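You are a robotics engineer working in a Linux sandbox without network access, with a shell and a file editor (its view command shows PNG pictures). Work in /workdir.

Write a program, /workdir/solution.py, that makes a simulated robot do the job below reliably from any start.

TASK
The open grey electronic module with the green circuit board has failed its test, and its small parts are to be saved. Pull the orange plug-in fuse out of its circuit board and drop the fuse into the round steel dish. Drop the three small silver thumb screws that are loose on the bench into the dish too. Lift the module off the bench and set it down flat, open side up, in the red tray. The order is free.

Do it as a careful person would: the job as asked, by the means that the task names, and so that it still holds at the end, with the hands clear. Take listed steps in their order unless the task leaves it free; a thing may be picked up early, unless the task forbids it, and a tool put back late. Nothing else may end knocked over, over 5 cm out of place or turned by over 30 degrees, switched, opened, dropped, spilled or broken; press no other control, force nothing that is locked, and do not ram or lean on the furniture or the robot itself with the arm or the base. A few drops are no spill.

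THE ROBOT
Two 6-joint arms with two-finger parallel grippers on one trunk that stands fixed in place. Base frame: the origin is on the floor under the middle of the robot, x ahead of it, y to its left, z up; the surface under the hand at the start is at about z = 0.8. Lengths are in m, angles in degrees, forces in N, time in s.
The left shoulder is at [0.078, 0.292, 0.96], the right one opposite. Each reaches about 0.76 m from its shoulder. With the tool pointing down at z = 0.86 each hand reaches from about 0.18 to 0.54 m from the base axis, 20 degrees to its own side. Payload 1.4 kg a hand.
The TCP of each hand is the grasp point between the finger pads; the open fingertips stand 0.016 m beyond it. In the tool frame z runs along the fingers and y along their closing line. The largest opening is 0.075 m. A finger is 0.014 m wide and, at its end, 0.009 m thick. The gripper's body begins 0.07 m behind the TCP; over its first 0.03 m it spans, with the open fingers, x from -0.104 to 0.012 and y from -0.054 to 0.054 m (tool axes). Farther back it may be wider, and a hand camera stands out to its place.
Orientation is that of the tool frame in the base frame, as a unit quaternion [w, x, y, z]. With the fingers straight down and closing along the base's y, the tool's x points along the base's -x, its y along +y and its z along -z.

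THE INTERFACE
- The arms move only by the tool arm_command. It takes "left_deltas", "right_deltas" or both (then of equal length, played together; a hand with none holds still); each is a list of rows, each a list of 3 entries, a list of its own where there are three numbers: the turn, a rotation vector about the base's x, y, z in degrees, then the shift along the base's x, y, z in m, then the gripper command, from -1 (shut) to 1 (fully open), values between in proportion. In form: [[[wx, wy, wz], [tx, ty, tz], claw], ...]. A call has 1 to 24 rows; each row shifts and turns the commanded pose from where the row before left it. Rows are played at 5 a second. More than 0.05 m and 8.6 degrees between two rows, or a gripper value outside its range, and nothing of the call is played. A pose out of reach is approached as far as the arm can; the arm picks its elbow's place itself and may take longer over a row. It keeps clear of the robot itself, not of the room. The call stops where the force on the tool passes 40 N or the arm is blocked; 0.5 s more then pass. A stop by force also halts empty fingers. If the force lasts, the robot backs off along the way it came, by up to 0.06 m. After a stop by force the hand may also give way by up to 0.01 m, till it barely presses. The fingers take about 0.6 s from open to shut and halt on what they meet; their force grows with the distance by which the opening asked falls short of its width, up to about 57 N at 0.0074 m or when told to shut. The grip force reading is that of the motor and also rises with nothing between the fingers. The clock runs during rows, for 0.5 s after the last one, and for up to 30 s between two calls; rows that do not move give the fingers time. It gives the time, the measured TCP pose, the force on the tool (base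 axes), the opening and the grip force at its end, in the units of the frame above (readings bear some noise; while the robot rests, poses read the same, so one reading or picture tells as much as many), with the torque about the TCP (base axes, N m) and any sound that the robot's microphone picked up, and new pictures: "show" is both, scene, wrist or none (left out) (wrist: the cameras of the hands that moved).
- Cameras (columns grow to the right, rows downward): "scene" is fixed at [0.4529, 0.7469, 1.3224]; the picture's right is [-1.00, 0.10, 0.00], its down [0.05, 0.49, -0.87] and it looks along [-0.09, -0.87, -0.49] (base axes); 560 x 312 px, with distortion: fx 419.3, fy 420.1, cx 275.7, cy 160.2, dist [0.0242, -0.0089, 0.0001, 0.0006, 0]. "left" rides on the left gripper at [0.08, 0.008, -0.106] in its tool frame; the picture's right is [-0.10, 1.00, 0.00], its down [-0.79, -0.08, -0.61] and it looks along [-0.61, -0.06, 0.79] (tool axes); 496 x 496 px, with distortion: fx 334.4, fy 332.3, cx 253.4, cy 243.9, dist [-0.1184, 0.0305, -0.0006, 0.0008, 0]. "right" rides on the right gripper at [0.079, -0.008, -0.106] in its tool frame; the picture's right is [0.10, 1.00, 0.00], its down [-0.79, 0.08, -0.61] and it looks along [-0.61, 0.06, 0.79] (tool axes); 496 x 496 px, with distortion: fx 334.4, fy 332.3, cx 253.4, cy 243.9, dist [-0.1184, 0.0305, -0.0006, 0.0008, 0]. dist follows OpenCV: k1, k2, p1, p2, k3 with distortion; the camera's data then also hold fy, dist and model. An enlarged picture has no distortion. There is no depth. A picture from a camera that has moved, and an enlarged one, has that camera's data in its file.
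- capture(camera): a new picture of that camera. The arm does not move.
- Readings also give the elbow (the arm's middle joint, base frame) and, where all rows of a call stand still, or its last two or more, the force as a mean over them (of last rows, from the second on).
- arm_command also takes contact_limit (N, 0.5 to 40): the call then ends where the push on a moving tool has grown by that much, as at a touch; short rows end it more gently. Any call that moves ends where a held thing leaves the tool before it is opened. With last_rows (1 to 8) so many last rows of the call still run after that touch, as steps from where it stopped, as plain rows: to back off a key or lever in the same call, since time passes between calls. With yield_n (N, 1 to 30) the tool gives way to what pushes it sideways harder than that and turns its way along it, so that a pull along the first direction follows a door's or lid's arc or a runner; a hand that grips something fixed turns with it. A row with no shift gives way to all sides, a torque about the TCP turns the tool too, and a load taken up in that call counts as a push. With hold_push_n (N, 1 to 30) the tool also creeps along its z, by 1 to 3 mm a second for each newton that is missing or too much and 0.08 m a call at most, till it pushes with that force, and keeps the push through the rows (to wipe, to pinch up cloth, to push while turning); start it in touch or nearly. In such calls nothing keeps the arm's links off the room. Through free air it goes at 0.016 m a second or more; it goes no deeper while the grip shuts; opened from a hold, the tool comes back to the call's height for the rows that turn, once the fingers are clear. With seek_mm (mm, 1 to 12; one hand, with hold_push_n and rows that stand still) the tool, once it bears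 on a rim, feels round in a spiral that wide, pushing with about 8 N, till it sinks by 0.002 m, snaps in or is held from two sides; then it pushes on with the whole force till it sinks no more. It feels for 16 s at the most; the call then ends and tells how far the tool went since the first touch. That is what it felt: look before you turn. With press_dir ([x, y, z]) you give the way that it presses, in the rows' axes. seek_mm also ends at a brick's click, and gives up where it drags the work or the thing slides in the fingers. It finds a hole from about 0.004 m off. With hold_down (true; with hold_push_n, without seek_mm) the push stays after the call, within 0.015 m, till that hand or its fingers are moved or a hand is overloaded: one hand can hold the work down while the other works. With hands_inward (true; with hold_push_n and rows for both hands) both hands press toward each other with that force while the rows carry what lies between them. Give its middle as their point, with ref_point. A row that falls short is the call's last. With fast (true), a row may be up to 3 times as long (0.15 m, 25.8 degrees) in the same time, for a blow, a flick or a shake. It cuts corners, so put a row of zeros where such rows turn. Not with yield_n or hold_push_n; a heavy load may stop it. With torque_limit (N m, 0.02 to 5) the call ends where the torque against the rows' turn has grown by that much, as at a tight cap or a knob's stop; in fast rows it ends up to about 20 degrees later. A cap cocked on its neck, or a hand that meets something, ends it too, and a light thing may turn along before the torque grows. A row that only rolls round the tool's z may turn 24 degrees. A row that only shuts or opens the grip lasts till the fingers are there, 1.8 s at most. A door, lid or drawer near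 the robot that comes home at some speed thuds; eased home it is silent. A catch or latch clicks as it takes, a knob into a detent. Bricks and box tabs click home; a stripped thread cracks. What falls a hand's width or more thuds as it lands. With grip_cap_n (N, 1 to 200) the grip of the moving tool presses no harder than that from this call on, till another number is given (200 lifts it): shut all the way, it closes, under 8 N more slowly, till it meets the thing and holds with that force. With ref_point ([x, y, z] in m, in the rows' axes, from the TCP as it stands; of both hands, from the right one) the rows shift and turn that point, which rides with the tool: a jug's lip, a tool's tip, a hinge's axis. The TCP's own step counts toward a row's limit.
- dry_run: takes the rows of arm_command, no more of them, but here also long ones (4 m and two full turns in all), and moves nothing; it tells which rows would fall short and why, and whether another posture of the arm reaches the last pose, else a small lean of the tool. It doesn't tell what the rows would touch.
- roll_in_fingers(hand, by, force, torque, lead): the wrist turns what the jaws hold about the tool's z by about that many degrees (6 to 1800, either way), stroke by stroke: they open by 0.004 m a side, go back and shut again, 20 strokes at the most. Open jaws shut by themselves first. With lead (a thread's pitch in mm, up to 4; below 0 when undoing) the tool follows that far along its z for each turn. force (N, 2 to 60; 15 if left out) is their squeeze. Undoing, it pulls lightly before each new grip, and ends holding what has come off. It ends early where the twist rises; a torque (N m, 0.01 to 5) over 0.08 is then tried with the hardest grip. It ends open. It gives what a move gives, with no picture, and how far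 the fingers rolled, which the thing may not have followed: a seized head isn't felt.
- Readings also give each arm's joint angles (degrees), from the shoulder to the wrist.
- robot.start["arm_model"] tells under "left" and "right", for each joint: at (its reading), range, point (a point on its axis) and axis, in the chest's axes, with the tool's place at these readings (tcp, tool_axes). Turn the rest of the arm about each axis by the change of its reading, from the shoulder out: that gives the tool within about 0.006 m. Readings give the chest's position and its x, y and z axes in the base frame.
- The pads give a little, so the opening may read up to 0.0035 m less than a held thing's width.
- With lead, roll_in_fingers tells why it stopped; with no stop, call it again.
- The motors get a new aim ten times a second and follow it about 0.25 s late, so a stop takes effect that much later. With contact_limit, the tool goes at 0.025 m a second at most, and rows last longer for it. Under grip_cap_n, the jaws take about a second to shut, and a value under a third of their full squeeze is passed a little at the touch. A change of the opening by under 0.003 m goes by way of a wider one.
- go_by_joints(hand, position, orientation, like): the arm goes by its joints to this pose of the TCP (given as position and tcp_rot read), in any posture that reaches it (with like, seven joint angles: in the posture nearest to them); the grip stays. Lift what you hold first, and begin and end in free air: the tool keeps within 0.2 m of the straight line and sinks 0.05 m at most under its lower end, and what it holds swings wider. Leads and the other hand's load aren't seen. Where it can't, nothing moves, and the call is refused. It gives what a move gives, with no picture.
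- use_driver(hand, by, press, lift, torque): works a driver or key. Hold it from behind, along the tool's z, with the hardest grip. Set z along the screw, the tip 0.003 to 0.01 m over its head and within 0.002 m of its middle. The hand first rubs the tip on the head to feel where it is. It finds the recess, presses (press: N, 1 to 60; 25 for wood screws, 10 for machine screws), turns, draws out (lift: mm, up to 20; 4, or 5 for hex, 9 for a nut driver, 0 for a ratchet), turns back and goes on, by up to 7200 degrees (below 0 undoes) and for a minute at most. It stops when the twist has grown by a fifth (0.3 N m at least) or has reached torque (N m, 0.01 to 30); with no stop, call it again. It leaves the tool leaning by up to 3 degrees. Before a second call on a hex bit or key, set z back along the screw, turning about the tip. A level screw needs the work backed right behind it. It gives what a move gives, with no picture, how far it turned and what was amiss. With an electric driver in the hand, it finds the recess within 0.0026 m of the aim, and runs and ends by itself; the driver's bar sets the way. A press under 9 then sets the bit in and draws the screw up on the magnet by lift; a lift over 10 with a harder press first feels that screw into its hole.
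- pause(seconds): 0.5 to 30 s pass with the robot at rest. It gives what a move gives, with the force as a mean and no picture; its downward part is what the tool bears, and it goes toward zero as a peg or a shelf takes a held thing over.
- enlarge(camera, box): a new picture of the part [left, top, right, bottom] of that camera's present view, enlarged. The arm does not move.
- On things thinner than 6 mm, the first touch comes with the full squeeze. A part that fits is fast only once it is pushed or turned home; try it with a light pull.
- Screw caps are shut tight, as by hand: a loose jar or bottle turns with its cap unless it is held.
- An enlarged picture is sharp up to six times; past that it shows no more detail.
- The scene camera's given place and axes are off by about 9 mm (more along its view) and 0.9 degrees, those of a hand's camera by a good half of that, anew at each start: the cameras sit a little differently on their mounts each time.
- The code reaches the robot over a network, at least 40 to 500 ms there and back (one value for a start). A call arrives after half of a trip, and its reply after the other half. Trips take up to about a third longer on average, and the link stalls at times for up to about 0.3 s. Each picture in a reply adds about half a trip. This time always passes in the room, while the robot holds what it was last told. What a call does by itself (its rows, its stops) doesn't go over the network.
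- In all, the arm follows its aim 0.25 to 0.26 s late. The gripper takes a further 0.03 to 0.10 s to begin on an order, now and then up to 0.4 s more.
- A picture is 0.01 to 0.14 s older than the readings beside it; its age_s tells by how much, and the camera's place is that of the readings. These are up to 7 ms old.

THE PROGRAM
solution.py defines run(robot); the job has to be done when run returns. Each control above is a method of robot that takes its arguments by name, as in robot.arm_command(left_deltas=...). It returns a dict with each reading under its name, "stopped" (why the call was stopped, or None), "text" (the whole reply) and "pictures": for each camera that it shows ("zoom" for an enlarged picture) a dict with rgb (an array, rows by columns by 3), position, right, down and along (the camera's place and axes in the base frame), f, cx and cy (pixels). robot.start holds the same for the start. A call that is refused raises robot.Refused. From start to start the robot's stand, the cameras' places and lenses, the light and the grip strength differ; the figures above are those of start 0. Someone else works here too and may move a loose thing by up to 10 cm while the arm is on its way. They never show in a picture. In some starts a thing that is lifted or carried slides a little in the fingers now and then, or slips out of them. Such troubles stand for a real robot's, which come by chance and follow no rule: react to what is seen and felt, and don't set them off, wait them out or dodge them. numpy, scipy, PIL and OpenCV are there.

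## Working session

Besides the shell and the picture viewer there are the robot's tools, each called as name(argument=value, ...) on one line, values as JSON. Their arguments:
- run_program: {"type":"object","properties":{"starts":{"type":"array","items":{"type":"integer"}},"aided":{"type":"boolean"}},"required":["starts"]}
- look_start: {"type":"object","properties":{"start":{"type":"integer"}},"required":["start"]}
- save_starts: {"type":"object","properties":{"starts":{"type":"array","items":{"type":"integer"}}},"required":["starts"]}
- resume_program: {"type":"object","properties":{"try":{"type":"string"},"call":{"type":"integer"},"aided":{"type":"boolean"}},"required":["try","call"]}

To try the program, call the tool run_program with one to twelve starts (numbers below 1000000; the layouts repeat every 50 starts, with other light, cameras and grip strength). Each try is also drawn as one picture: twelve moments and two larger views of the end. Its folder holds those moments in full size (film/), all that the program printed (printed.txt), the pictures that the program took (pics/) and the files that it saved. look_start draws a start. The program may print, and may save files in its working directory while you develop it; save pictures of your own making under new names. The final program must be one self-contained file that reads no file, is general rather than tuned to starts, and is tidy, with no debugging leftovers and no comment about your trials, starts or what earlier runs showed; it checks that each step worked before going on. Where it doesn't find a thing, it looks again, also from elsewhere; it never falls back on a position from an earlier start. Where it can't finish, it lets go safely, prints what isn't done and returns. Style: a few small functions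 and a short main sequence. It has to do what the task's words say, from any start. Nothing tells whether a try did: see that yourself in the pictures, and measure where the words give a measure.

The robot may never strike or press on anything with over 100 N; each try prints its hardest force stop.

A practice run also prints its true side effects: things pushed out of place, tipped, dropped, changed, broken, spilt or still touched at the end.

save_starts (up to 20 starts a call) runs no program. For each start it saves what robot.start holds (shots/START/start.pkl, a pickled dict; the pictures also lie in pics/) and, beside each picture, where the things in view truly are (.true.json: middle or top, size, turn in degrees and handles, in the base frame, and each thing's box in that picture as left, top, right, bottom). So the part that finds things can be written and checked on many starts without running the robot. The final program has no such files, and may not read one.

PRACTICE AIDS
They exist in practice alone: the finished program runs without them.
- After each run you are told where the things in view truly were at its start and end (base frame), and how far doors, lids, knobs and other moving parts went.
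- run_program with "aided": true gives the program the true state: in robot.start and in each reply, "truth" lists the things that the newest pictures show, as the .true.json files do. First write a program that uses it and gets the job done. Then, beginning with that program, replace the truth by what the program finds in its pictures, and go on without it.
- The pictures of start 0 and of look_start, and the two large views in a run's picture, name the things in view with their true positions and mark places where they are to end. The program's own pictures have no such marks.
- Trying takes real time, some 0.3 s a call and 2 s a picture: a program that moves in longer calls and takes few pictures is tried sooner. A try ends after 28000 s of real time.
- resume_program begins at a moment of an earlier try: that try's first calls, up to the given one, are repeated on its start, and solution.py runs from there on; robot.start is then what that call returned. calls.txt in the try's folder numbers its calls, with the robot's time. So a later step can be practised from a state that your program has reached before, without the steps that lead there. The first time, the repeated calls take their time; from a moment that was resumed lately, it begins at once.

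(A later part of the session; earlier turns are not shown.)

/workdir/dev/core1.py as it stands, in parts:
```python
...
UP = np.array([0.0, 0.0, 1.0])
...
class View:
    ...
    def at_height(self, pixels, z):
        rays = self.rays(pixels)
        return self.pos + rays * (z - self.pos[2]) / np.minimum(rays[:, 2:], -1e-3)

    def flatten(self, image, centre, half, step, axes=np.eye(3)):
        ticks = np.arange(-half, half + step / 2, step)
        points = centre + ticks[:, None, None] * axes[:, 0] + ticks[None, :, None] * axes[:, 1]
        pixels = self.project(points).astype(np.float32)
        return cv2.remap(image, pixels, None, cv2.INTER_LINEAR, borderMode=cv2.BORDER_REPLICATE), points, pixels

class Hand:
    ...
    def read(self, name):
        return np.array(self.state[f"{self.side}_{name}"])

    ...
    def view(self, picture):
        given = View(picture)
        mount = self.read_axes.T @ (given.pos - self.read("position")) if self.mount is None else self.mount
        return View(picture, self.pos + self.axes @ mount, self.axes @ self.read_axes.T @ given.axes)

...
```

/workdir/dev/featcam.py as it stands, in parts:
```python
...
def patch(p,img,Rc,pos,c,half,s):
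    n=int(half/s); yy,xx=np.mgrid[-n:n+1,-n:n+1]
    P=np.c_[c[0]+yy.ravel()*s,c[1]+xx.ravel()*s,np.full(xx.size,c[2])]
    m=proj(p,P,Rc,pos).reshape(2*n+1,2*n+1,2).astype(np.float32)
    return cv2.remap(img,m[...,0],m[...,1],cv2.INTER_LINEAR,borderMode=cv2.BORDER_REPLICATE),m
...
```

View /workdir/tmp/a.png

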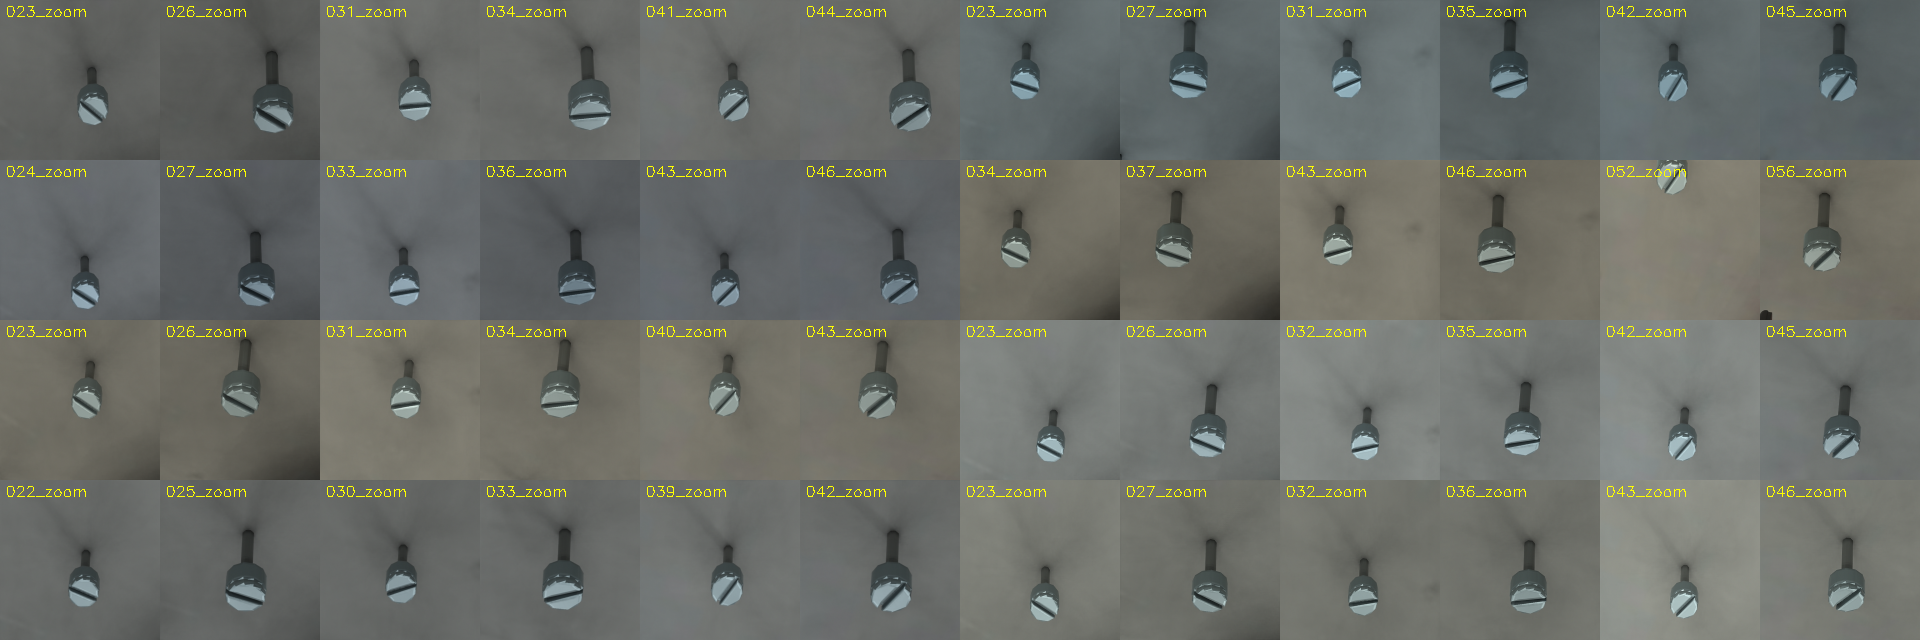

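View /workdir/tmp/m1.png

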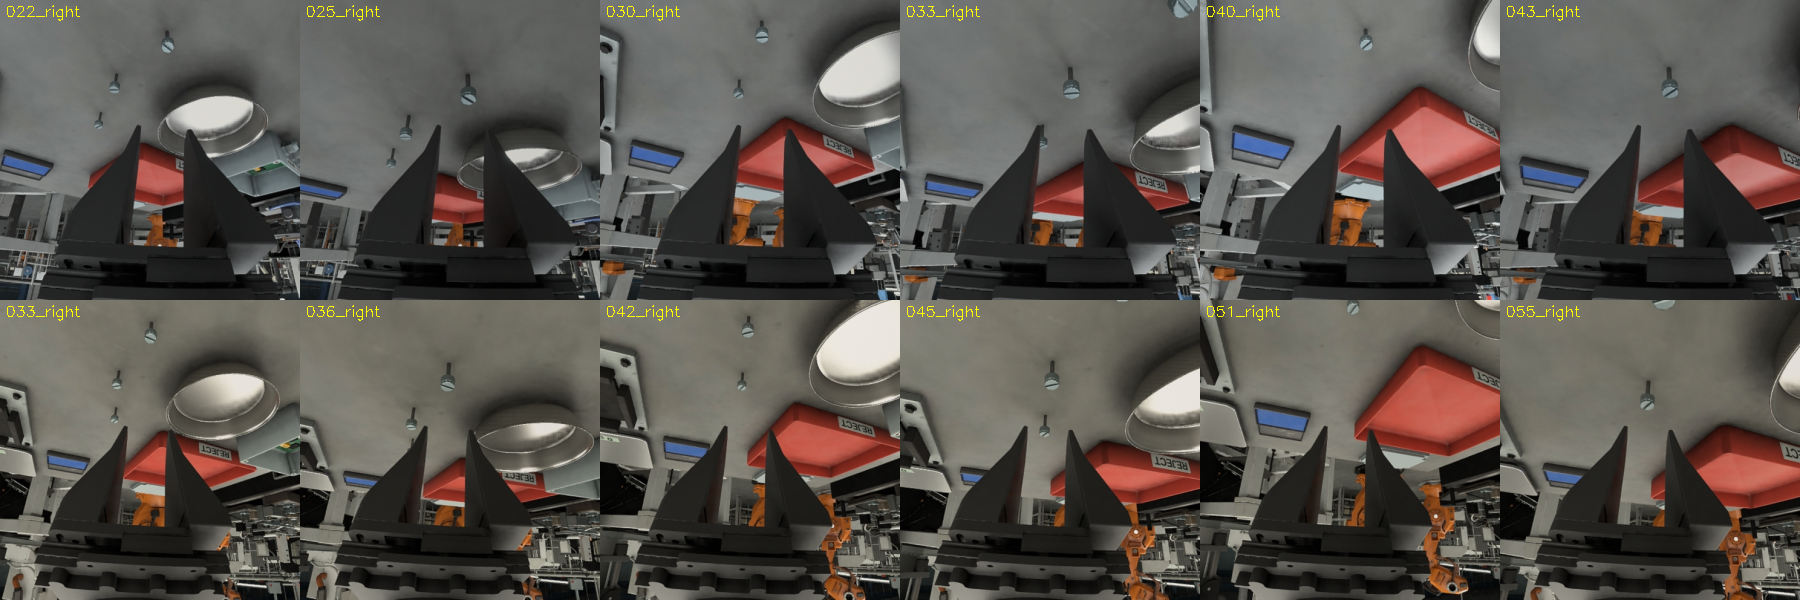

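```bash
cd /workdir && cat > tmp/data.py <<'E'
import pickle, glob, numpy as np, cv2, sys
np.set_printoptions(precision=4, suppress=True, linewidth=200)
def pics(run):
    out=[]
    for name,kw,r in pickle.load(open(run+'/log.pkl','rb')):
        for cam,p in (r.get('pictures') or {}).items(): out.append((cam,p,r))
    return out
def start(run): return pickle.load(open(run+'/log.pkl','rb'))[0][2]
def truth(r,name): return [np.array(t['centre']) for t in r.get('truth',[]) if t['name']==name]
def mont(ims,cols,out,S=None):
    if S: ims=[cv2.resize(i,(S,int(S*i.shape[0]/i.shape[1])),interpolation=cv2.INTER_AREA if i.shape[1]>S else cv2.INTER_NEAREST) for i in ims]
    ims=[np.clip(i,0,255).astype(np.uint8) for i in ims]
    ims=[cv2.cvtColor(i,cv2.COLOR_GRAY2RGB) if i.ndim==2 else i for i in ims]
    H=max(i.shape[0] for i in ims); W=max(i.shape[1] for i in ims)
    ims=[cv2.copyMakeBorder(i,0,H-i.shape[0]+1,0,W-i.shape[1]+1,0) for i in ims]
    while len(ims)%cols: ims.append(ims[0]*0)
    cv2.imwrite(out,np.vstack([np.hstack(ims[i:i+cols]) for i in range(0,len(ims),cols)])[...,::-1])
E
cat > tmp/t1.py <<'E'
import sys; sys.path[:0]=['dev','tmp']
from core1 import *; from data import *
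ims=[]
for s in (0,1,3,4,7):
    P=[p for c,p,r in pics(f'runs/009_start{s}') if c=='right']
    for p in (P[1],):
        v=View(p); rgb=v.rgb
        bg=cv2.medianBlur(np.clip(rgb,0,255).astype(np.uint8),41).astype(np.float32)
        rel=np.log((cv2.GaussianBlur(rgb,(0,0),0.7)+8)/(cv2.GaussianBlur(bg,(0,0),3)+8))
        lum=rel.mean(2); tint=cv2.GaussianBlur((rel[...,1]+rel[...,2])/2-rel[...,0],(0,0),1.5)
        ims+= [rgb[:260],(128+lum*300)[:260],(128+tint*1200)[:260]]
mont(ims,3,'tmp/a.png')
E
python tmp/t1.py
```

```text
(no output)
```

View /workdir/tmp/a.png

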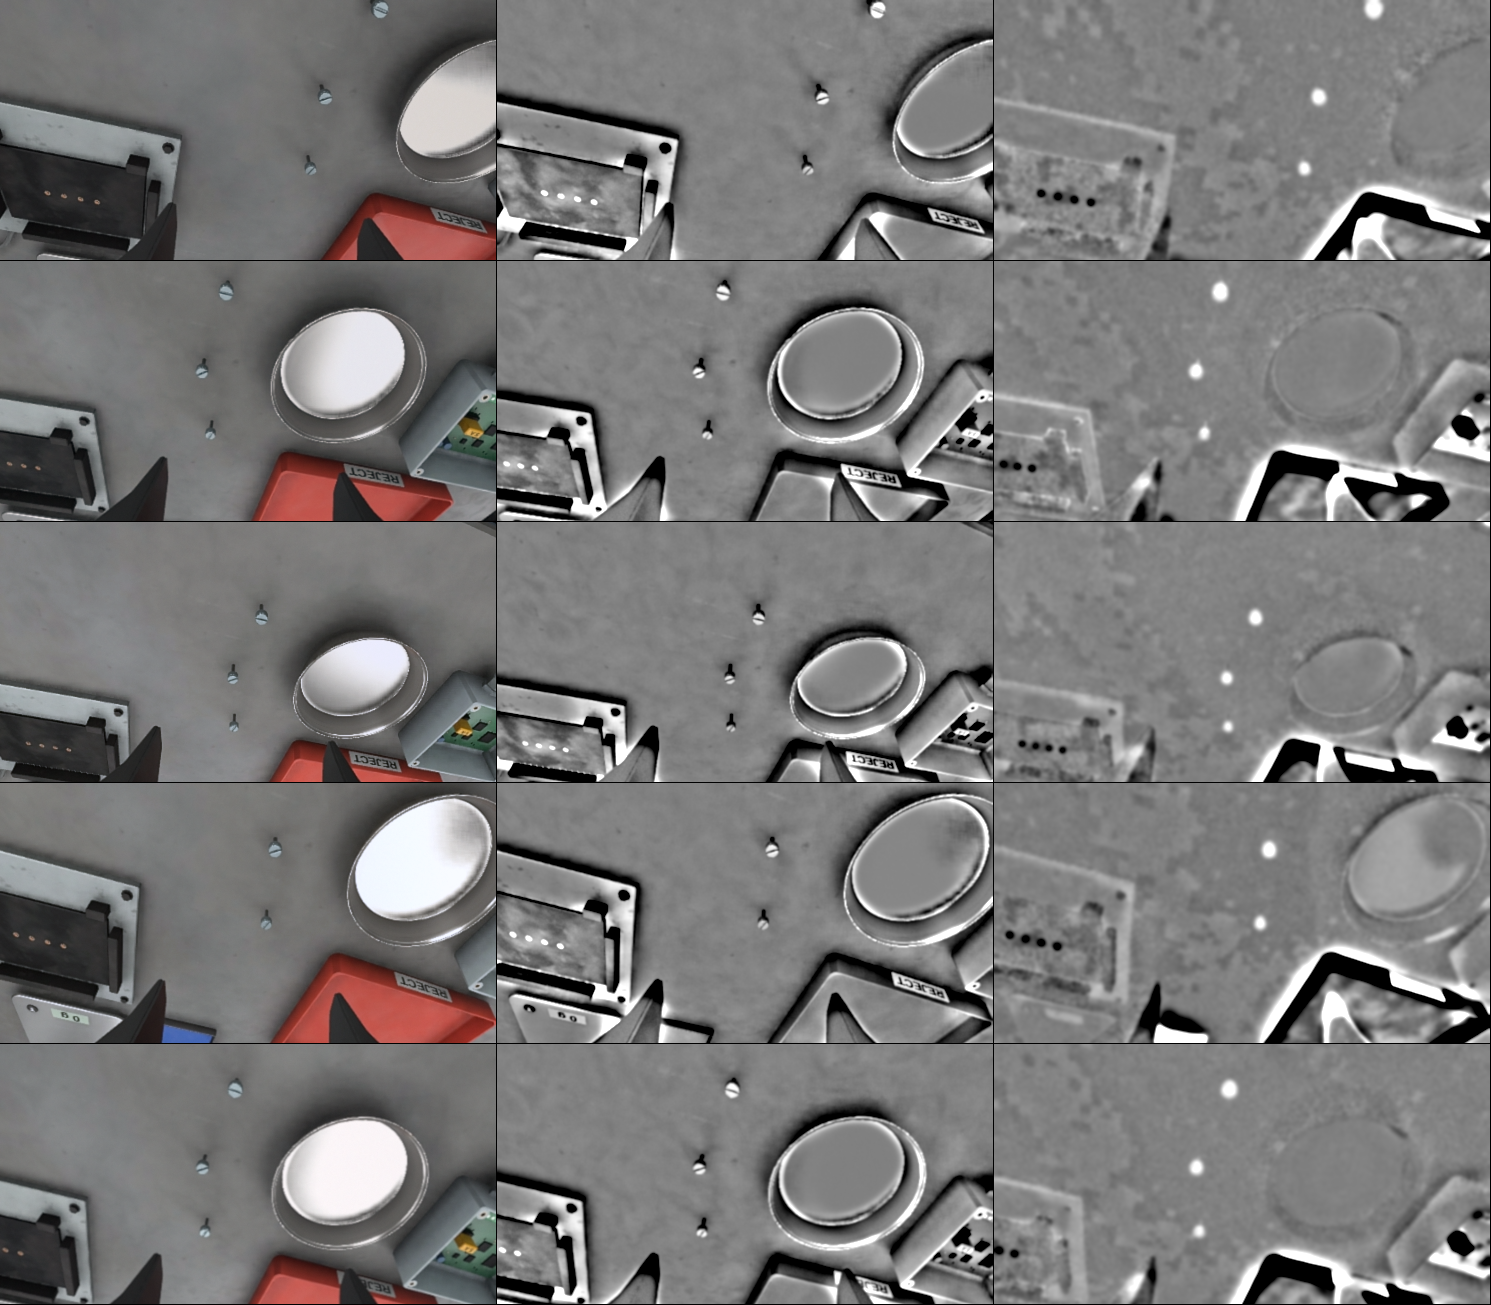

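```bash
cd /workdir && cat > tmp/t2.py <<'E'
import sys; sys.path[:0]=['dev','tmp']
from core1 import *; from data import *
def facing(view, point):
    ray=(point-view.pos)/np.linalg.norm(point-view.pos); side=np.cross(ray,UP); side/=np.linalg.norm(side)
    return np.c_[np.cross(side,ray),side,ray]
ims=[]
for s in (0,1,2,3,4,5,7,8):
    P=[p for c,p,r in pics(f'runs/009_start{s}') if c=='zoom'][1:]
    out=[]
    for p in P:
        v=View(p); rgb=cv2.GaussianBlur(v.rgb,(0,0),1.5)
        tint=np.log((rgb[...,1]+rgb[...,2]+16)/(2*rgb[...,0]+16))
        t=cv2.GaussianBlur(tint,(0,0),12); y,x=np.unravel_index(t[:440].argmax(),t.shape)
        pt=v.at_height([[x,y]],0.8225)[0]; step=0.0002
        flat,points,_=v.flatten(np.dstack([tint,rgb.mean(2)]),pt,0.03,step,facing(v,pt))
        r=np.hypot(*np.mgrid[-150:151,-150:151])*step
        bg=np.median(flat[(r>0.01)&(r<0.014)],0); peak=np.median(flat[r<0.004],0)
        head=(flat[...,0]>(bg[0]+peak[0])/2).astype(np.uint8)
        head=cv2.morphologyEx(head,cv2.MORPH_CLOSE,np.ones((11,11)))
        head=cv2.morphologyEx(head,cv2.MORPH_OPEN,cv2.getStructuringElement(2,(29,29)))
        lab=cv2.connectedComponents(head)[1]; head=lab==lab[150,150]
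        w=np.sort(head.sum(1))[-20:].mean()*step
        c=points[head].mean(0); true=v.pos+(c-v.pos)*0.012/w
        out.append((round(w*1000,2),round((true[2]-0.8225)*1000,1),round(float(peak[0]-bg[0]),2)))
        if s in(0,3,7,8): ims.append(np.hstack([128+(flat[...,0]-bg[0])*600,128+(flat[...,1]/bg[1]-1)*200+head*30]))
    print(s,[tuple(map(float,o)) for o in out])
mont(ims,6,'tmp/a.png',320)
E
python tmp/t2.py
```

```text
0 [(12.79, 10.3, 0.12), (13.49, 10.7, 0.12), (12.84, 11.0, 0.12), (13.58, 11.2, 0.12), (12.84, 11.0, 0.12), (13.6, 12.3, 0.12)]
1 [(11.76, -5.1, 0.12), (11.78, -4.5, 0.11), (11.72, -5.6, 0.12), (11.59, -5.9, 0.12), (11.76, -4.6, 0.12), (11.6, -5.0, 0.12)]
2 [(12.57, 7.0, 0.12), (12.87, 5.6, 0.12), (12.5, 6.1, 0.12), (12.84, 5.2, 0.13), (12.51, 6.0, 0.12), (12.8, 5.2, 0.13)]
3 [(11.88, -3.0, 0.13), (11.77, -4.4, 0.13), (11.86, -3.5, 0.13), (11.87, -3.7, 0.12), (10.53, -31.7, 0.13), (11.8, -4.5, 0.12)]
4 [(11.78, -4.7, 0.13), (11.58, -6.2, 0.13), (11.63, -7.0, 0.13), (11.69, -5.2, 0.13), (11.53, -8.6, 0.13), (11.46, -6.8, 0.13)]
5 [(12.22, 1.9, 0.12), (12.39, 1.2, 0.11), (12.03, -0.8, 0.12), (12.3, 0.8, 0.11), (12.08, -0.0, 0.12), (12.2, -0.1, 0.12)]
7 [(12.77, 10.0, 0.12), (13.49, 10.7, 0.12), (12.75, 9.7, 0.12), (13.38, 9.6, 0.11), (12.76, 9.9, 0.12), (13.39, 10.6, 0.12)]
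8 [(11.74, -5.1, 0.13), (11.78, -4.2, 0.12), (11.81, -4.4, 0.13), (11.67, -5.5, 0.12), (11.7, -5.7, 0.13), (11.57, -5.7, 0.12)]
```

View /workdir/tmp/a.png

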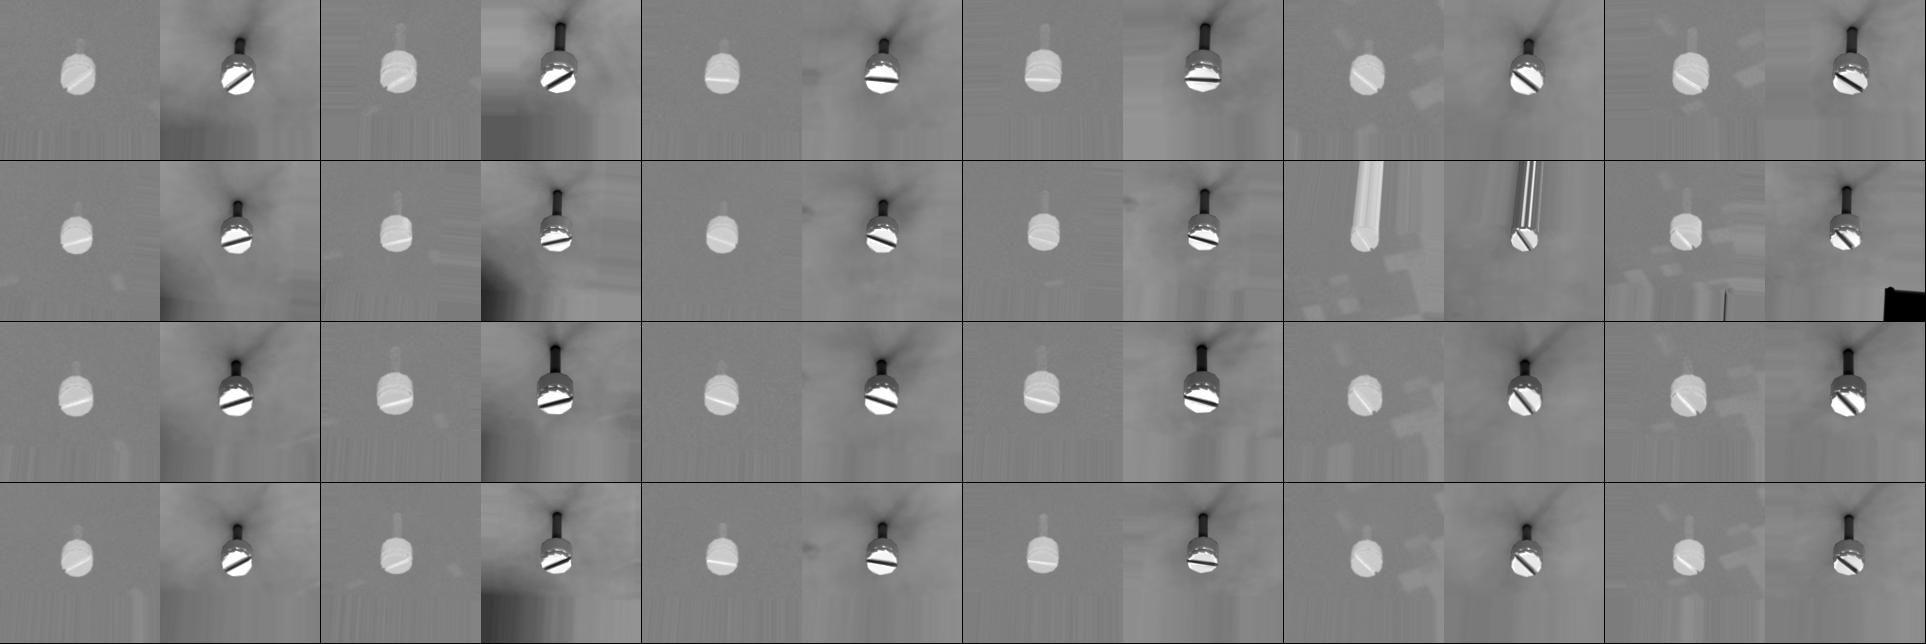

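```bash
cd /workdir && mkdir -p src && cat > src/a_see.py <<'E'
"""Save the fuse and the thumb screws of a failed module in the dish, and put the module in the red tray."""

import itertools
from typing import NamedTuple

import cv2
import numpy as np
from scipy.ndimage import label, maximum_filter
from scipy.optimize import least_squares
from scipy.signal import fftconvolve
from scipy.spatial.transform import Rotation

UP = np.array([0.0, 0.0, 1.0])
BENCH = 0.8
OPENING = 0.075
JOINT_STIFFNESS = np.array([80, 80, 80, 80, 10, 10, 10])

MODULE_HEIGHT, MODULE_WEIGHT = 0.06, 3.5
SIDE_WALL = 0.0885
INSERTS = np.array([[-0.057, -0.082, 0], [-0.057, 0.082, 0], [0.057, 0.082, 0], [0.057, -0.082, 0]])
FUSE_SEAT = np.array([-0.004, -0.04, -0.0255])
DISH_RADIUS, DISH_RIM = 0.0745, BENCH + 0.042
TRAY_HALF, TRAY_RIM, TRAY_FLOOR = np.array([0.1175, 0.135]), BENCH + 0.04, BENCH + 0.003
HEAD_WIDTH, HEAD_STANDING, HEAD_LYING = 0.012, BENCH + 0.0225, BENCH + 0.006


class Pose(NamedTuple):
    pos: np.ndarray
    axes: np.ndarray

    def at(self, *local):
        return self.pos + self.axes @ local

    def local(self, point):
        return (point - self.pos) @ self.axes


def turn(vector):
    return Rotation.from_rotvec(vector, degrees=True).as_matrix()


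def turn_between(a, b):
    return Rotation.from_matrix(b @ a.T).as_rotvec(degrees=True)


def upright(axes):
    """The smallest turn that makes the z of these axes vertical."""
    return Rotation.align_vectors([UP], [axes[:, 2]])[0].as_matrix()


def tool_axes(yaw, lean, roll=0):
    """Fingers pointing down, then swung forward by lean, heading toward yaw."""
    return turn([0, 0, yaw]) @ turn([0, -lean, 0]) @ np.diag([-1.0, 1.0, -1.0]) @ turn([0, 0, roll])


def heading(vector):
    return np.degrees(np.arctan2(vector[1], vector[0]))


def unit(vector):
    return vector / np.linalg.norm(vector)


def flat_gap(a, b):
    return np.linalg.norm((a - b)[..., :2], axis=-1)


class View:
    """A white-balanced picture with its camera's lens and pose."""

    def __init__(self, picture, pose=None):
        given = np.array(picture["position"]), np.array([picture[k] for k in ("right", "down", "along")]).T
        self.pos, self.axes = pose or given
        self.focal = np.array([picture["f"], picture.get("fy", picture["f"])])
        self.middle = np.array([picture["cx"], picture["cy"]])
        self.dist = np.array(picture.get("dist", np.zeros(5)), float)
        rgb = picture["rgb"].astype(np.float32)
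        level = rgb.mean(2, keepdims=True)
        plain = (level[..., 0] > 50) & (level[..., 0] < 220) & (np.ptp(rgb, axis=2) < 0.3 * level[..., 0])
        self.rgb = rgb / np.median((rgb / (level + 1))[plain], 0) if plain.any() else rgb
        self.grey = self.rgb.mean(2)
        self.red, self.green, self.blue = cv2.split(cv2.GaussianBlur(self.rgb, (0, 0), 0.8) + 8)
        self.tint = np.log((self.green + self.blue) / (2 * self.red))

    def project(self, points):
        local = (np.asarray(points) - self.pos) @ self.axes
        x, y = np.moveaxis(local[..., :2] / np.maximum(local[..., 2:], 1e-3), -1, 0)
        k1, k2, p1, p2, k3 = self.dist
        r2 = np.minimum(x * x + y * y, 2.0)
        gain = 1 + r2 * (k1 + r2 * (k2 + r2 * k3))
        bent = [x * gain + 2 * p1 * x * y + p2 * (r2 + 2 * x * x), y * gain + 2 * p2 * x * y + p1 * (r2 + 2 * y * y)]
        return np.stack(bent, -1) * self.focal + self.middle

    def rays(self, pixels):
        bent = (np.asarray(pixels, float) - self.middle) / self.focal
        straight = cv2.undistortPoints(bent.reshape(-1, 1, 2), np.eye(3), self.dist)[:, 0]
        rays = np.c_[straight, np.ones(len(straight))] @ self.axes.T
        return rays / np.linalg.norm(rays, axis=1, keepdims=True)

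    def at_height(self, pixels, z):
        rays = self.rays(pixels)
        return self.pos + rays * (z - self.pos[2]) / np.minimum(rays[:, 2:], -1e-3)

    def shows(self, pixels, margin=0):
        return np.all((pixels >= margin) & (pixels < np.array(self.grey.shape[::-1]) - margin), axis=-1)

    def flatten(self, image, centre, half, step, axes=np.eye(3)):
        """Resample an image on a square grid in a plane; gives the samples, their points and their pixels."""
        ticks = step * np.arange(-round(half / step), round(half / step) + 1)
        points = centre + ticks[:, None, None] * axes[:, 0] + ticks[None, :, None] * axes[:, 1]
        pixels = self.project(points).astype(np.float32)
        return cv2.remap(image, pixels, None, cv2.INTER_LINEAR, borderMode=cv2.BORDER_REPLICATE), points, pixels

    def blobs(self, mask, z):
        """Patches of a mask that lie on the work area at height z, largest first: (place, width, pixels)."""
        count, labels, stats, centres = cv2.connectedComponentsWithStats(mask.astype(np.uint8))
        found = []
        for index, place in enumerate(self.at_height(centres[1:], z) if count > 1 else [], 1):
            area = stats[index, cv2.CC_STAT_AREA]
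            if area >= 12 and 0.15 < place[0] < 0.9 and -0.5 < place[1] < 0.45:
                width = np.sqrt(4 * area / np.pi) * np.linalg.norm(place - self.pos) / self.focal[0]
                found.append((place, width, np.argwhere(labels == index)[:, ::-1]))
        return sorted(found, key=lambda blob: -blob[1])


def radii(half, step):
    count = round(half / step)
    return np.hypot(*np.mgrid[-count:count + 1, -count:count + 1]) * step


def find_board(view):
    """Roughly the middle of the green circuit board, or None."""
    green = (view.green > 1.3 * view.red) & (view.green > 1.1 * view.blue)
    boards = [place for place, width, _ in view.blobs(green, BENCH + 0.025) if width > 0.04]
    return boards[0] if boards else None


def insert_pixels(view, near):
    """Dark holes in light bosses around a place: the inserts in the corners of the module's rim."""
    step = 0.0005
    flat, _, pixels = view.flatten(view.grey, near, 0.16, step)
    radius = radii(0.004, step)
    pattern = cv2.GaussianBlur(np.clip((radius - 0.0016) / 0.0008, 0, 1).astype(np.float32), (0, 0), 1.0)
    score = np.pad(cv2.matchTemplate(flat, pattern, cv2.TM_CCOEFF_NORMED), len(pattern) // 2)
    ring = (radius > 0.003) & (radius < 0.0042)
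    boss = cv2.filter2D(flat, -1, ring / ring.sum())
    good = (score == maximum_filter(score, 15)) & (score > 0.7) & (boss > 70) & (cv2.blur(flat, (3, 3)) < 0.8 * boss)
    return pixels[good][np.argsort(-score[good])[:10]]


def fit_module(view, pixels, inserts, guess, tilt):
    def pose(x):
        return Pose(guess.pos + x[:3] / 1000, turn(x[3:]) @ guess.axes)

    def errors(x):
        pos, axes = pose(x)
        misses = (view.project(pos + inserts @ axes.T) - pixels) / view.focal / 0.0012
        return np.r_[misses.ravel(), x / [50, 50, 15, tilt, tilt, 15]]

    fit = least_squares(errors, np.zeros(6), method="lm")
    return pose(fit.x), 2 * fit.cost


def find_module(view, near, within, least=2, tilt=5.0):
    """The pose of the middle of the module's rim, from at least so many inserts, or None."""
    pixels = insert_pixels(view, near)
    points = view.at_height(pixels, near[2]) if len(pixels) else []
    fits = []
    for (a, b), (i, j) in itertools.product(itertools.permutations(points, 2), ((0, 1), (1, 2), (0, 2), (1, 3))):
        seen, model = b - a, INSERTS[j] - INSERTS[i]
        axes = turn([0, 0, heading(seen) - heading(model)])
        pos = (a + b) / 2 - axes @ (INSERTS[i] + INSERTS[j]) / 2
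        gaps = np.linalg.norm((pos + INSERTS @ axes.T)[:, None] - points, axis=2)
        which = gaps.min(1) < 0.02 + 0.002 * tilt
        if abs(np.linalg.norm(seen) / np.linalg.norm(model) - 1) < 0.2 and which.sum() >= least:
            pose, cost = fit_module(view, pixels[gaps.argmin(1)[which]], INSERTS[which], Pose(pos, axes), tilt)
            if cost < 20 and flat_gap(pose.pos, near) < within:
                fits.append((-which.sum(), cost, Pose(pose.pos, pose.axes @ turn([0, 0, 180 * (axes[0, 0] < 0)]))))
    return min(fits, key=lambda fit: fit[:2])[2] if fits else None


def find_fuse(view, z):
    """The middle of the fuse's orange body, taken to be at height z, or None."""
    orange = (view.red > 1.1 * view.green) & (view.red < 1.7 * view.green) & (view.green > 1.6 * view.blue)
    fuses = [place for place, width, _ in view.blobs(orange, z) if 0.01 < width < 0.04]
    return fuses[0] if fuses else None


def find_dish(view):
    """The middle of the dish's rim: the place that most edges curve around at its radius, or None."""
    step = 0.0015
    ahead = view.at_height([[view.middle[0], 0.4 * view.middle[1]]], DISH_RIM)[0]
    flat, points, pixels = view.flatten(np.log(view.grey + 20), ahead, 0.33, step)
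    slope = np.dot(np.stack(np.gradient(cv2.GaussianBlur(flat, (0, 0), 0.7)), -1), [1, 1j])
    edges = slope ** 2 / (abs(slope) ** 2 + 0.02 ** 2) * view.shows(pixels, 2)
    spokes = np.dot(np.moveaxis(np.mgrid[-60:61, -60:61], 0, -1), [step, step * 1j])
    fits = []
    for radius in DISH_RADIUS * np.linspace(0.88, 1.12, 9):
        ring = np.exp(-((abs(spokes) - radius) / step) ** 2)
        score = fftconvolve(edges, ring * np.exp(-2j * np.angle(spokes)) / ring.sum(), "same").real
        fits.append((score.max(), radius, points.reshape(-1, 3)[score.argmax()]))
    score, radius, place = max(fits, key=lambda fit: fit[0])
    find_dish.score = score, radius
    return view.pos + (place - view.pos) * DISH_RADIUS / radius if score > 0.4 else None


def find_tray(view):
    """The pose of the middle of the tray's floor, from its two sides that face the camera, or None."""
    red = (view.red > 1.6 * view.green) & (view.red > 1.6 * view.blue) & (view.green < 1.35 * view.blue)
    patches = view.blobs(cv2.morphologyEx(red.astype(np.uint8), cv2.MORPH_OPEN, np.ones((2, 2))), TRAY_RIM)
    if not patches or patches[0][1] < 0.08:
        return None
    pixels = np.vstack([patch[2] for patch in patches if flat_gap(patch[0], patches[0][0]) < 0.25])
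    outline = cv2.convexHull(pixels.astype(np.int32))[:, 0]
    angles = np.radians(np.arange(-45, 45, 0.5) + 90 * np.arange(4)[:, None])
    normals = np.stack([np.cos(angles), np.sin(angles)], -1)
    extents = np.min([(normals @ view.at_height(outline, z)[:, :2].T).max(-1) for z in (BENCH, TRAY_RIM)], 0)
    best = extents.sum(0).argmin()
    axes, high, low = turn([0, 0, np.degrees(angles[0, best])]), extents[:2, best], -extents[2:, best]
    find_tray.size = high - low
    if not view.shows(outline, 2).all() or np.any(abs((high - low) / (2 * TRAY_HALF) - 0.95) > 0.15):
        return None
    middle = np.where((view.pos @ axes)[:2] < (high + low) / 2, low + TRAY_HALF, high - TRAY_HALF)
    return Pose(axes @ np.r_[middle, TRAY_FLOOR], axes)


def find_screws(view):
    """Roughly where the screws' heads are: small bluish spots amid plain grey."""
    screws = []
    for place, width, pixels in view.blobs(view.tint > 0.075, HEAD_STANDING):
        if 0.007 < width < 0.02 and np.ptp(pixels, axis=0).max() ** 2 < 2.5 * len(pixels):
            around = abs(radii(0.018, 0.001) - 0.015) < 0.003
            tint, grey = (view.flatten(image, place, 0.018, 0.001, facing(view, place))[0][around] for image in (view.tint, view.grey))
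            if np.mean(abs(tint) < 0.06) > 0.7 and np.median(grey) > 45:
                screws.append(place)
    return screws


def facing(view, point):
    """Axes of a plane square to the line of sight, the second one level."""
    ray = unit(point - view.pos)
    side = unit(np.cross(ray, UP))
    return np.c_[np.cross(side, ray), side, ray]
E
cat > tmp/t3.py <<'E'
import sys; sys.path[:0]=['src','tmp']
from a_see import *; from data import *
import time
SH={0:(0,0),1:(.05,-.1),2:(.05,0),3:(.1,-.05),4:(0,-.05),5:(.05,-.05)}
for s in map(int,sys.argv[1].split(',')):
    sh=np.r_[SH[s%6],0]
    for k,(c,p,r) in enumerate(pics(f'runs/009_start{s}')):
        if c in('zoom','scene'): continue
        v=View(p); t=time.time(); o=f'{s} {k:2d} {c[0]}'
        f=lambda a,b:'-' if a is None else str(np.round((a-sh-b)[:2]*1000).astype(int).tolist()).replace(' ','')
        b=find_board(v); o+=' board '+f(b,[.4,.22,0])
        if b is not None:
            m=find_module(v,np.r_[b[:2],0.86],0.07,3); o+=' mod '+f(m and m.pos,[.4,.22,0])
        o+=' fuse '+f(find_fuse(v,0.8345),[.396,.18,0])
        o+=' dish '+f(find_dish(v),[.38,.01,0])+' %.2f/%.0f'%(find_dish.score[0],find_dish.score[1]*1000)
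        find_tray.size=np.zeros(2); tr=find_tray(v); o+=' tray '+f(tr and tr.pos,[.63,.12,0])+(str((find_tray.size*1000).round()) if tr else '')
        S=np.array([[0.33,-0.12,0],[0.41,-0.13,0],[0.49,-0.11,0]])+sh
        o+=' screws '+' '.join(str(flat_gap(S,x).argmin()) if flat_gap(S,x).min()<0.04 else 'BAD'+str(x.round(2)) for x in find_screws(v))
        print(o)
E
python tmp/t3.py 0,1,3
```

```text
0  1 r board - fuse - dish - 0.39/77 tray - screws 2
0  2 l board [-23,11] mod [-8,6] fuse [-17,6] dish [-5,-8] 0.74/68 tray [-15,3][201. 238.] screws 1 2
0  3 l board [-18,14] mod [-8,8] fuse [-13,8] dish [5,-9] 0.42/66 tray [-13,6][208. 261.] screws 
0  4 r board - fuse - dish [3,0] 0.46/77 tray - screws 0 1 2
0  5 r board [-2,22] mod [5,11] fuse [8,24] dish [31,182] 0.42/74 tray - screws BAD[0.51 0.4  0.82]
0  6 r board [43,13] mod - fuse - dish - 0.29/66 tray - screws 
0  7 r board - fuse - dish - 0.37/74 tray - screws 
0  9 r board [-16,40] mod [1,12] fuse [10,35] dish [5,13] 0.62/79 tray - screws 2
0 10 r board - fuse - dish [0,6] 0.61/79 tray - screws 0 1 2
0 12 r board - fuse - dish [-9,-27] 0.46/70 tray - screws 0 1 BAD[ 0.53 -0.09  0.82]
0 14 r board - fuse - dish [-5,0] 0.48/81 tray - screws 1 2
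0 16 r board - fuse - dish - 0.32/66 tray - screws 0 1 2 BAD[ 0.83 -0.27  0.82]
0 18 r board - fuse - dish - 0.40/66 tray - screws 2
0 20 r board - fuse - dish - 0.39/66 tray - screws 2
1  1 r board [-18,-8] mod - fuse [-19,-11] dish [10,3] 0.66/68 tray [-8,9][219. 256.] screws 0 1 2 BAD[ 0.82 -0.49  0.82]
1  2 l board [-29,3] mod [-6,7] fuse [-15,17] dish - 0.29/79 tray [-10,17][215. 257.] screws 
1  3 l board [-20,26] mod [-5,8] fuse [-12,13] dish [24,235] 0.45/72 tray [-6,15][223. 258.] screws 
1  4 r board - fuse [-14,-21] dish [-1,-5] 0.81/72 tray [-8,2][221. 252.] screws 0 1 2
1  5 r board [-16,-1] mod [4,2] fuse [-1,-11] dish [38,179] 0.45/70 tray - screws 
1  6 r board - fuse - dish [388,97] 0.42/83 tray - screws 
1  7 r board - fuse - dish [651,202] 0.46/83 tray - screws BAD[0.88 0.13 0.82]
1  9 r board [-17,-7] mod [-1,3] fuse [-6,-10] dish [13,5] 0.57/70 tray [1,8][226. 256.] screws 2 BAD[0.36 0.06 0.82]
1 10 r board - fuse - dish [10,4] 0.79/66 tray [-11,2][212. 239.] screws 0 1 2 BAD[ 0.73 -0.4   0.82]
1 12 r board - fuse - dish [2,-2] 0.48/68 tray - screws 0 1 BAD[ 0.73 -0.4   0.82]
1 14 r board - fuse - dish [166,33] 0.43/79 tray - screws 1 2
1 16 r board - fuse [344,67] dish - 0.34/66 tray - screws 1 2
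1 18 r board - fuse - dish [385,-173] 0.46/66 tray - screws 2
1 20 r board - fuse [424,107] dish [169,40] 0.40/74 tray - screws 2
3  1 r board - fuse - dish - 0.30/72 tray - screws 0
3  2 l board [-7,-1] mod - fuse [-2,14] dish - 0.30/66 tray - screws BAD[0.45 0.16 0.82] BAD[0.45 0.12 0.82]
3  3 l board [-3,13] mod [12,-8] fuse [1,-4] dish [14,-11] 0.53/72 tray [16,-5][230. 268.] screws 2
3  4 r board [10,-27] mod - fuse [-5,-30] dish [10,-5] 0.76/70 tray [-2,-14][215. 245.] screws 0 1 2
3  5 r board [4,-4] mod [15,-1] fuse [5,-16] dish [56,182] 0.45/68 tray [9,-7][221. 256.] screws 
3  6 r board [37,-23] mod - fuse - dish [391,86] 0.42/81 tray - screws 
3  7 r board - fuse - dish [402,93] 0.41/79 tray - screws 
3  9 r board [-4,-9] mod [13,1] fuse [6,-10] dish [19,3] 0.57/70 tray [9,-4][219. 253.] screws 2 BAD[0.43 0.12 0.82]
3 10 r board - fuse [4,-16] dish [11,-3] 0.75/70 tray [1,-13][208. 235.] screws 0 1 2
3 12 r board - fuse - dish [15,4] 0.61/66 tray - screws 0 1
3 14 r board - fuse - dish [187,52] 0.48/77 tray - screws 1 2
3 16 r board - fuse [369,41] dish - 0.37/66 tray - screws 1 2
3 18 r board - fuse - dish [155,6] 0.45/74 tray - screws 2
3 20 r board - fuse - dish - 0.37/66 tray - screws 2
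```

```bash
cd /workdir && cat > tmp/t4.py <<'E'
import sys; sys.path[:0]=['src','tmp']
from a_see import *; from data import *
SH={0:(0,0),1:(.05,-.1),2:(.05,0),3:(.1,-.05),4:(0,-.05),5:(.05,-.05)}
ims=[]
for s in (0,2,4,5):
    sh=np.r_[SH[s%6],0]; P=pics(f'runs/009_start{s}')
    for k in (3,4,9,10,12):
        v=View(P[k][1]); flat,_,px=v.flatten(v.rgb,sh+[.38,.01,DISH_RIM],0.11,0.0006); ims.append(flat*v.shows(px)[...,None])
mont(ims,5,'tmp/a.png',340)
E
python tmp/t4.py
```

```text
(no output)
```

View /workdir/tmp/a.png

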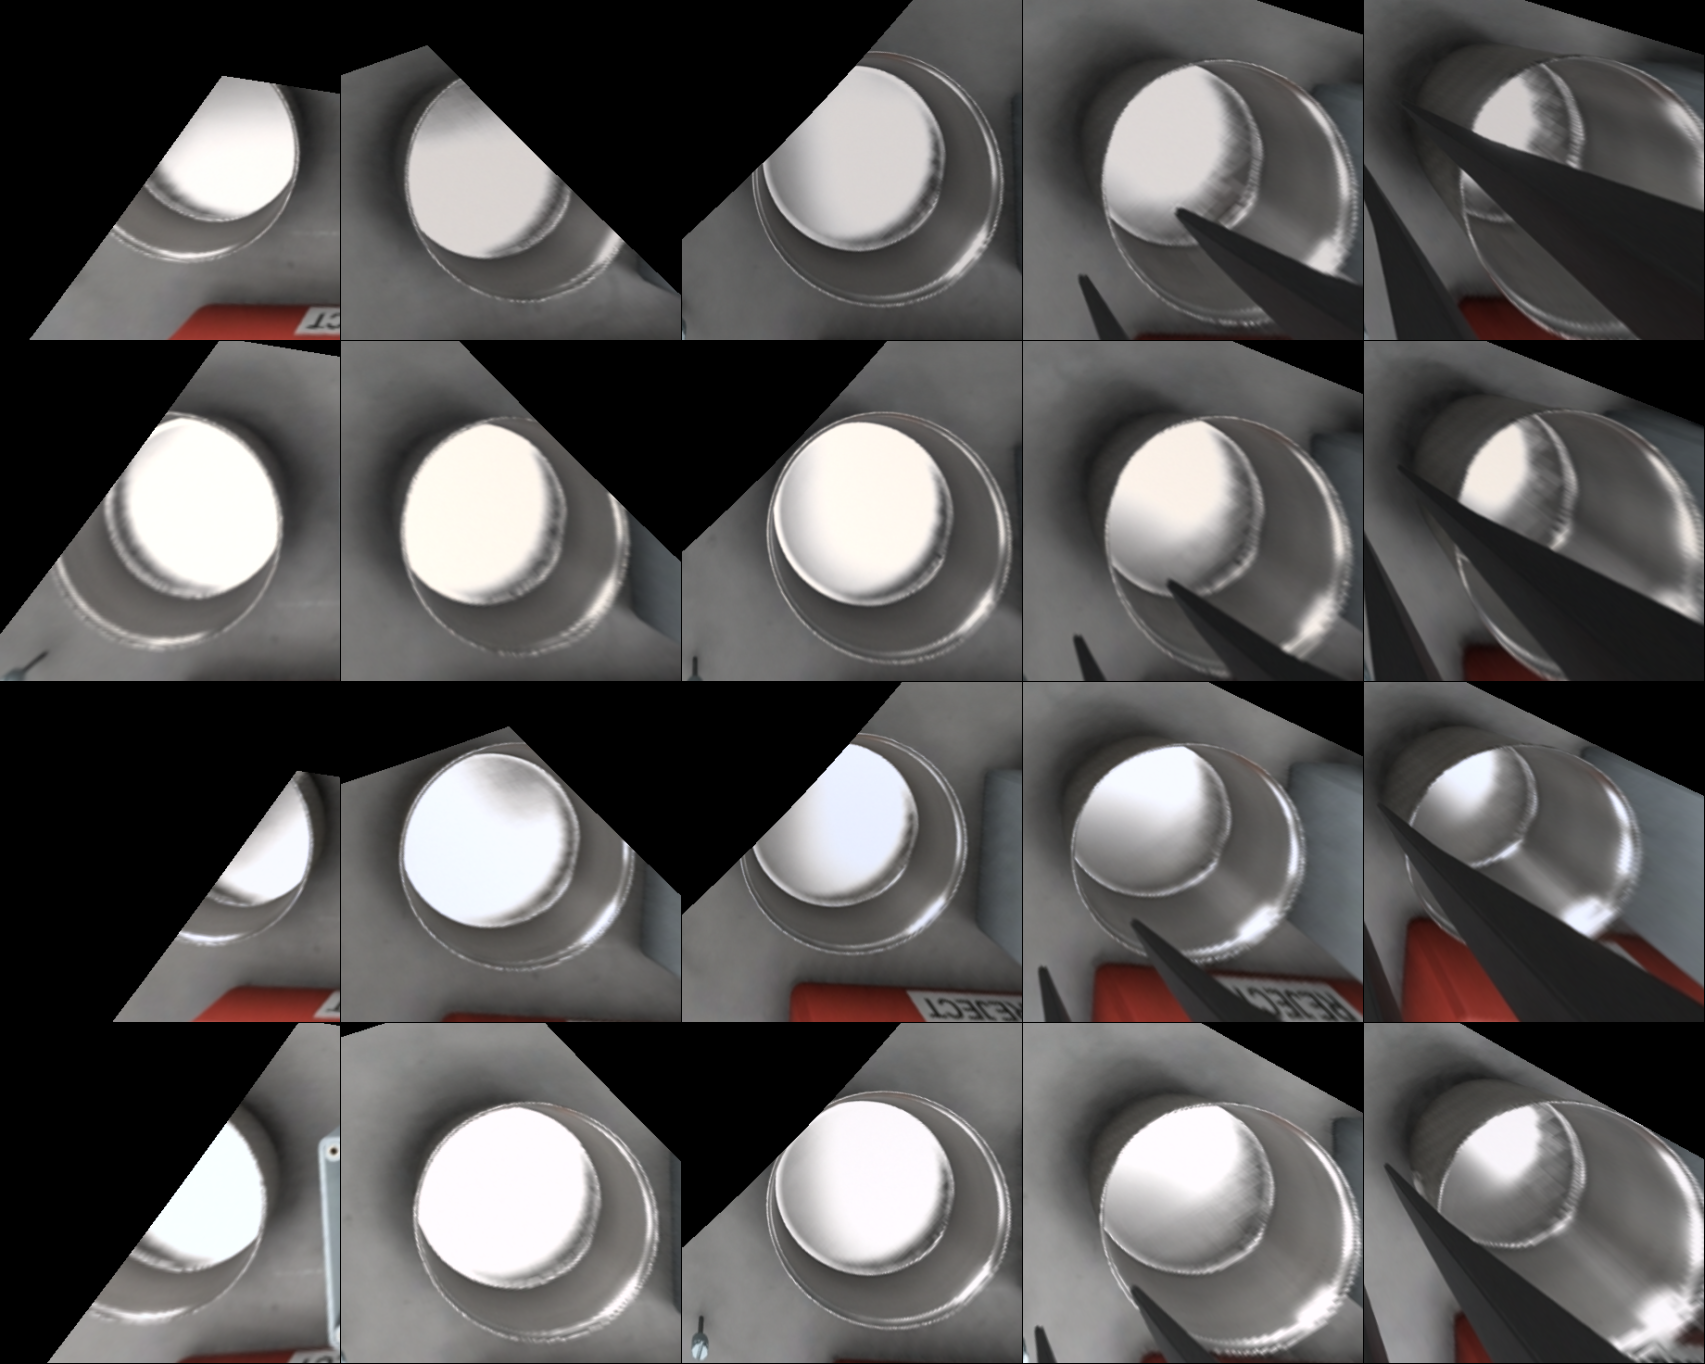

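```bash
cd /workdir && python - <<'E'
s=open('src/a_see.py').read()
a=s.index('def find_dish'); b=s.index('def find_tray')
s=s[:a]+'''def find_dish(view):
    """The middle of the dish's rim: the grey place that most edges curve around at its radius, or None."""
    step = 0.0015
    ahead = view.at_height([[view.middle[0], 0.4 * view.middle[1]]], DISH_RIM)[0]
    flat, points, pixels = view.flatten(np.dstack([np.log(view.grey + 20), view.tint]), ahead, 0.3, step)
    usable = view.shows(pixels, 2) & (flat_gap(points, view.pos) < 2.4 * (view.pos[2] - DISH_RIM))
    slope = np.stack(np.gradient(cv2.GaussianBlur(flat[..., 0], (0, 0), 0.7)), -1) @ [1, 1j]
    edges = usable * abs(slope) ** 2 / (abs(slope) ** 2 + 0.02 ** 2)
    spokes = np.moveaxis(np.mgrid[-60:61, -60:61], 0, -1) @ [step, step * 1j]
    disc = abs(spokes) < 0.8 * DISH_RADIUS
    grey = fftconvolve(usable & (abs(flat[..., 1]) < 0.07), disc / disc.sum(), "same") > 0.6
    fits = []
    for radius in DISH_RADIUS * np.linspace(0.88, 1.12, 9):
        ring = np.exp(-((abs(spokes) - radius) / step) ** 2)
        waves = [fftconvolve(edges * np.exp(k * np.angle(slope)), ring * np.exp(-k * np.angle(spokes)), "same") for k in (2j, 4j)]
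        score = grey * np.mean(waves, 0).real / ring.sum()
        fits.append((score.max(), radius, points.reshape(-1, 3)[score.argmax()]))
    score, radius, place = max(fits, key=lambda fit: fit[0])
    find_dish.score = score, radius, place
    return place if score > 0.4 else None


'''+s[b:]
open('src/a_see.py','w').write(s)
E
cat > tmp/t5.py <<'E'
import sys; sys.path[:0]=['src','tmp']
from a_see import *; from data import *
import time
SH={0:(0,0),1:(.05,-.1),2:(.05,0),3:(.1,-.05),4:(0,-.05),5:(.05,-.05)}
good=[];bad=[]
ring=np.array([[np.cos(a),np.sin(a),0] for a in np.linspace(0,6.28,40)])*DISH_RADIUS
t=time.time();n=0
for s in (0,1,2,3,4,5,7,8):
    d=np.r_[SH[s%6],0]+[.38,.01,DISH_RIM]
    for k,(c,p,r) in enumerate(pics(f'runs/009_start{s}')):
        if c in('zoom','scene'): continue
        v=View(p); find_dish(v); sc,rad,pl=find_dish.score; n+=1
        px=v.project(d+ring); vis=(v.shows(px)&(px[:,1]<215)).mean()
        if flat_gap(pl,d)<0.04: good.append((round(vis,2),round(sc,2),round(rad*1000),round(flat_gap(pl,d)*1000)))
        else: bad.append((round(sc,2),round(vis,2),s,k))
print((time.time()-t)/n)
print('good',' '.join(f'{a}:{b}/{c}/{e}' for a,b,c,e in sorted(good)))
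print('bad',[tuple(map(float,b)) for b in sorted(bad)[::-1][:12]])
print('missed',[tuple(map(float,b)) for b in bad if b[1]>0.5])
E
python tmp/t5.py
```

```text
1.123615107366017
good 0.0:0.52/70/13 0.15:0.26/70/18 0.15:0.29/68/19 0.28:0.65/77/18 0.32:0.61/70/13 0.45:0.45/66/28 0.45:0.67/68/23 0.48:0.27/70/25 0.48:0.31/66/18 0.48:0.39/72/29 0.5:0.46/74/40 0.52:0.39/66/20 0.52:0.42/70/16 0.55:0.39/77/18 0.55:0.55/77/19 0.57:0.41/74/6 0.6:0.42/72/11 0.6:0.42/77/10 0.6:0.44/77/19 0.6:0.54/74/23 0.6:0.57/70/8 0.6:0.59/72/4 0.62:0.44/81/18 0.62:0.58/79/27 0.62:0.68/70/14 0.68:0.68/81/24 0.68:0.72/66/19 0.7:0.46/77/23 0.7:0.54/79/23 0.7:0.58/72/9 0.75:0.48/72/7 0.75:0.5/70/12 0.75:0.51/68/6 0.75:0.55/68/17 0.75:0.57/70/16 0.75:0.6/79/21 0.75:0.61/72/25 0.78:0.56/74/6 0.78:0.58/70/8 0.8:0.68/70/17 0.8:0.72/74/25 1.0:0.72/74/20 1.0:0.75/68/14 1.0:0.8/74/19
bad [(0.33, 0.5, 5.0, 3.0), (0.32, 0.0, 3.0, 7.0), (0.31, 0.0, 4.0, 12.0), (0.31, 0.0, 3.0, 6.0), (0.31, 0.0, 1.0, 7.0), (0.31, 0.0, 0.0, 12.0), (0.3, 0.0, 1.0, 6.0), (0.29, 0.25, 8.0, 18.0), (0.29, 0.0, 8.0, 12.0), (0.28, 0.35, 4.0, 3.0), (0.28, 0.22, 3.0, 18.0), (0.28, 0.12, 5.0, 12.0)]
missed []
```

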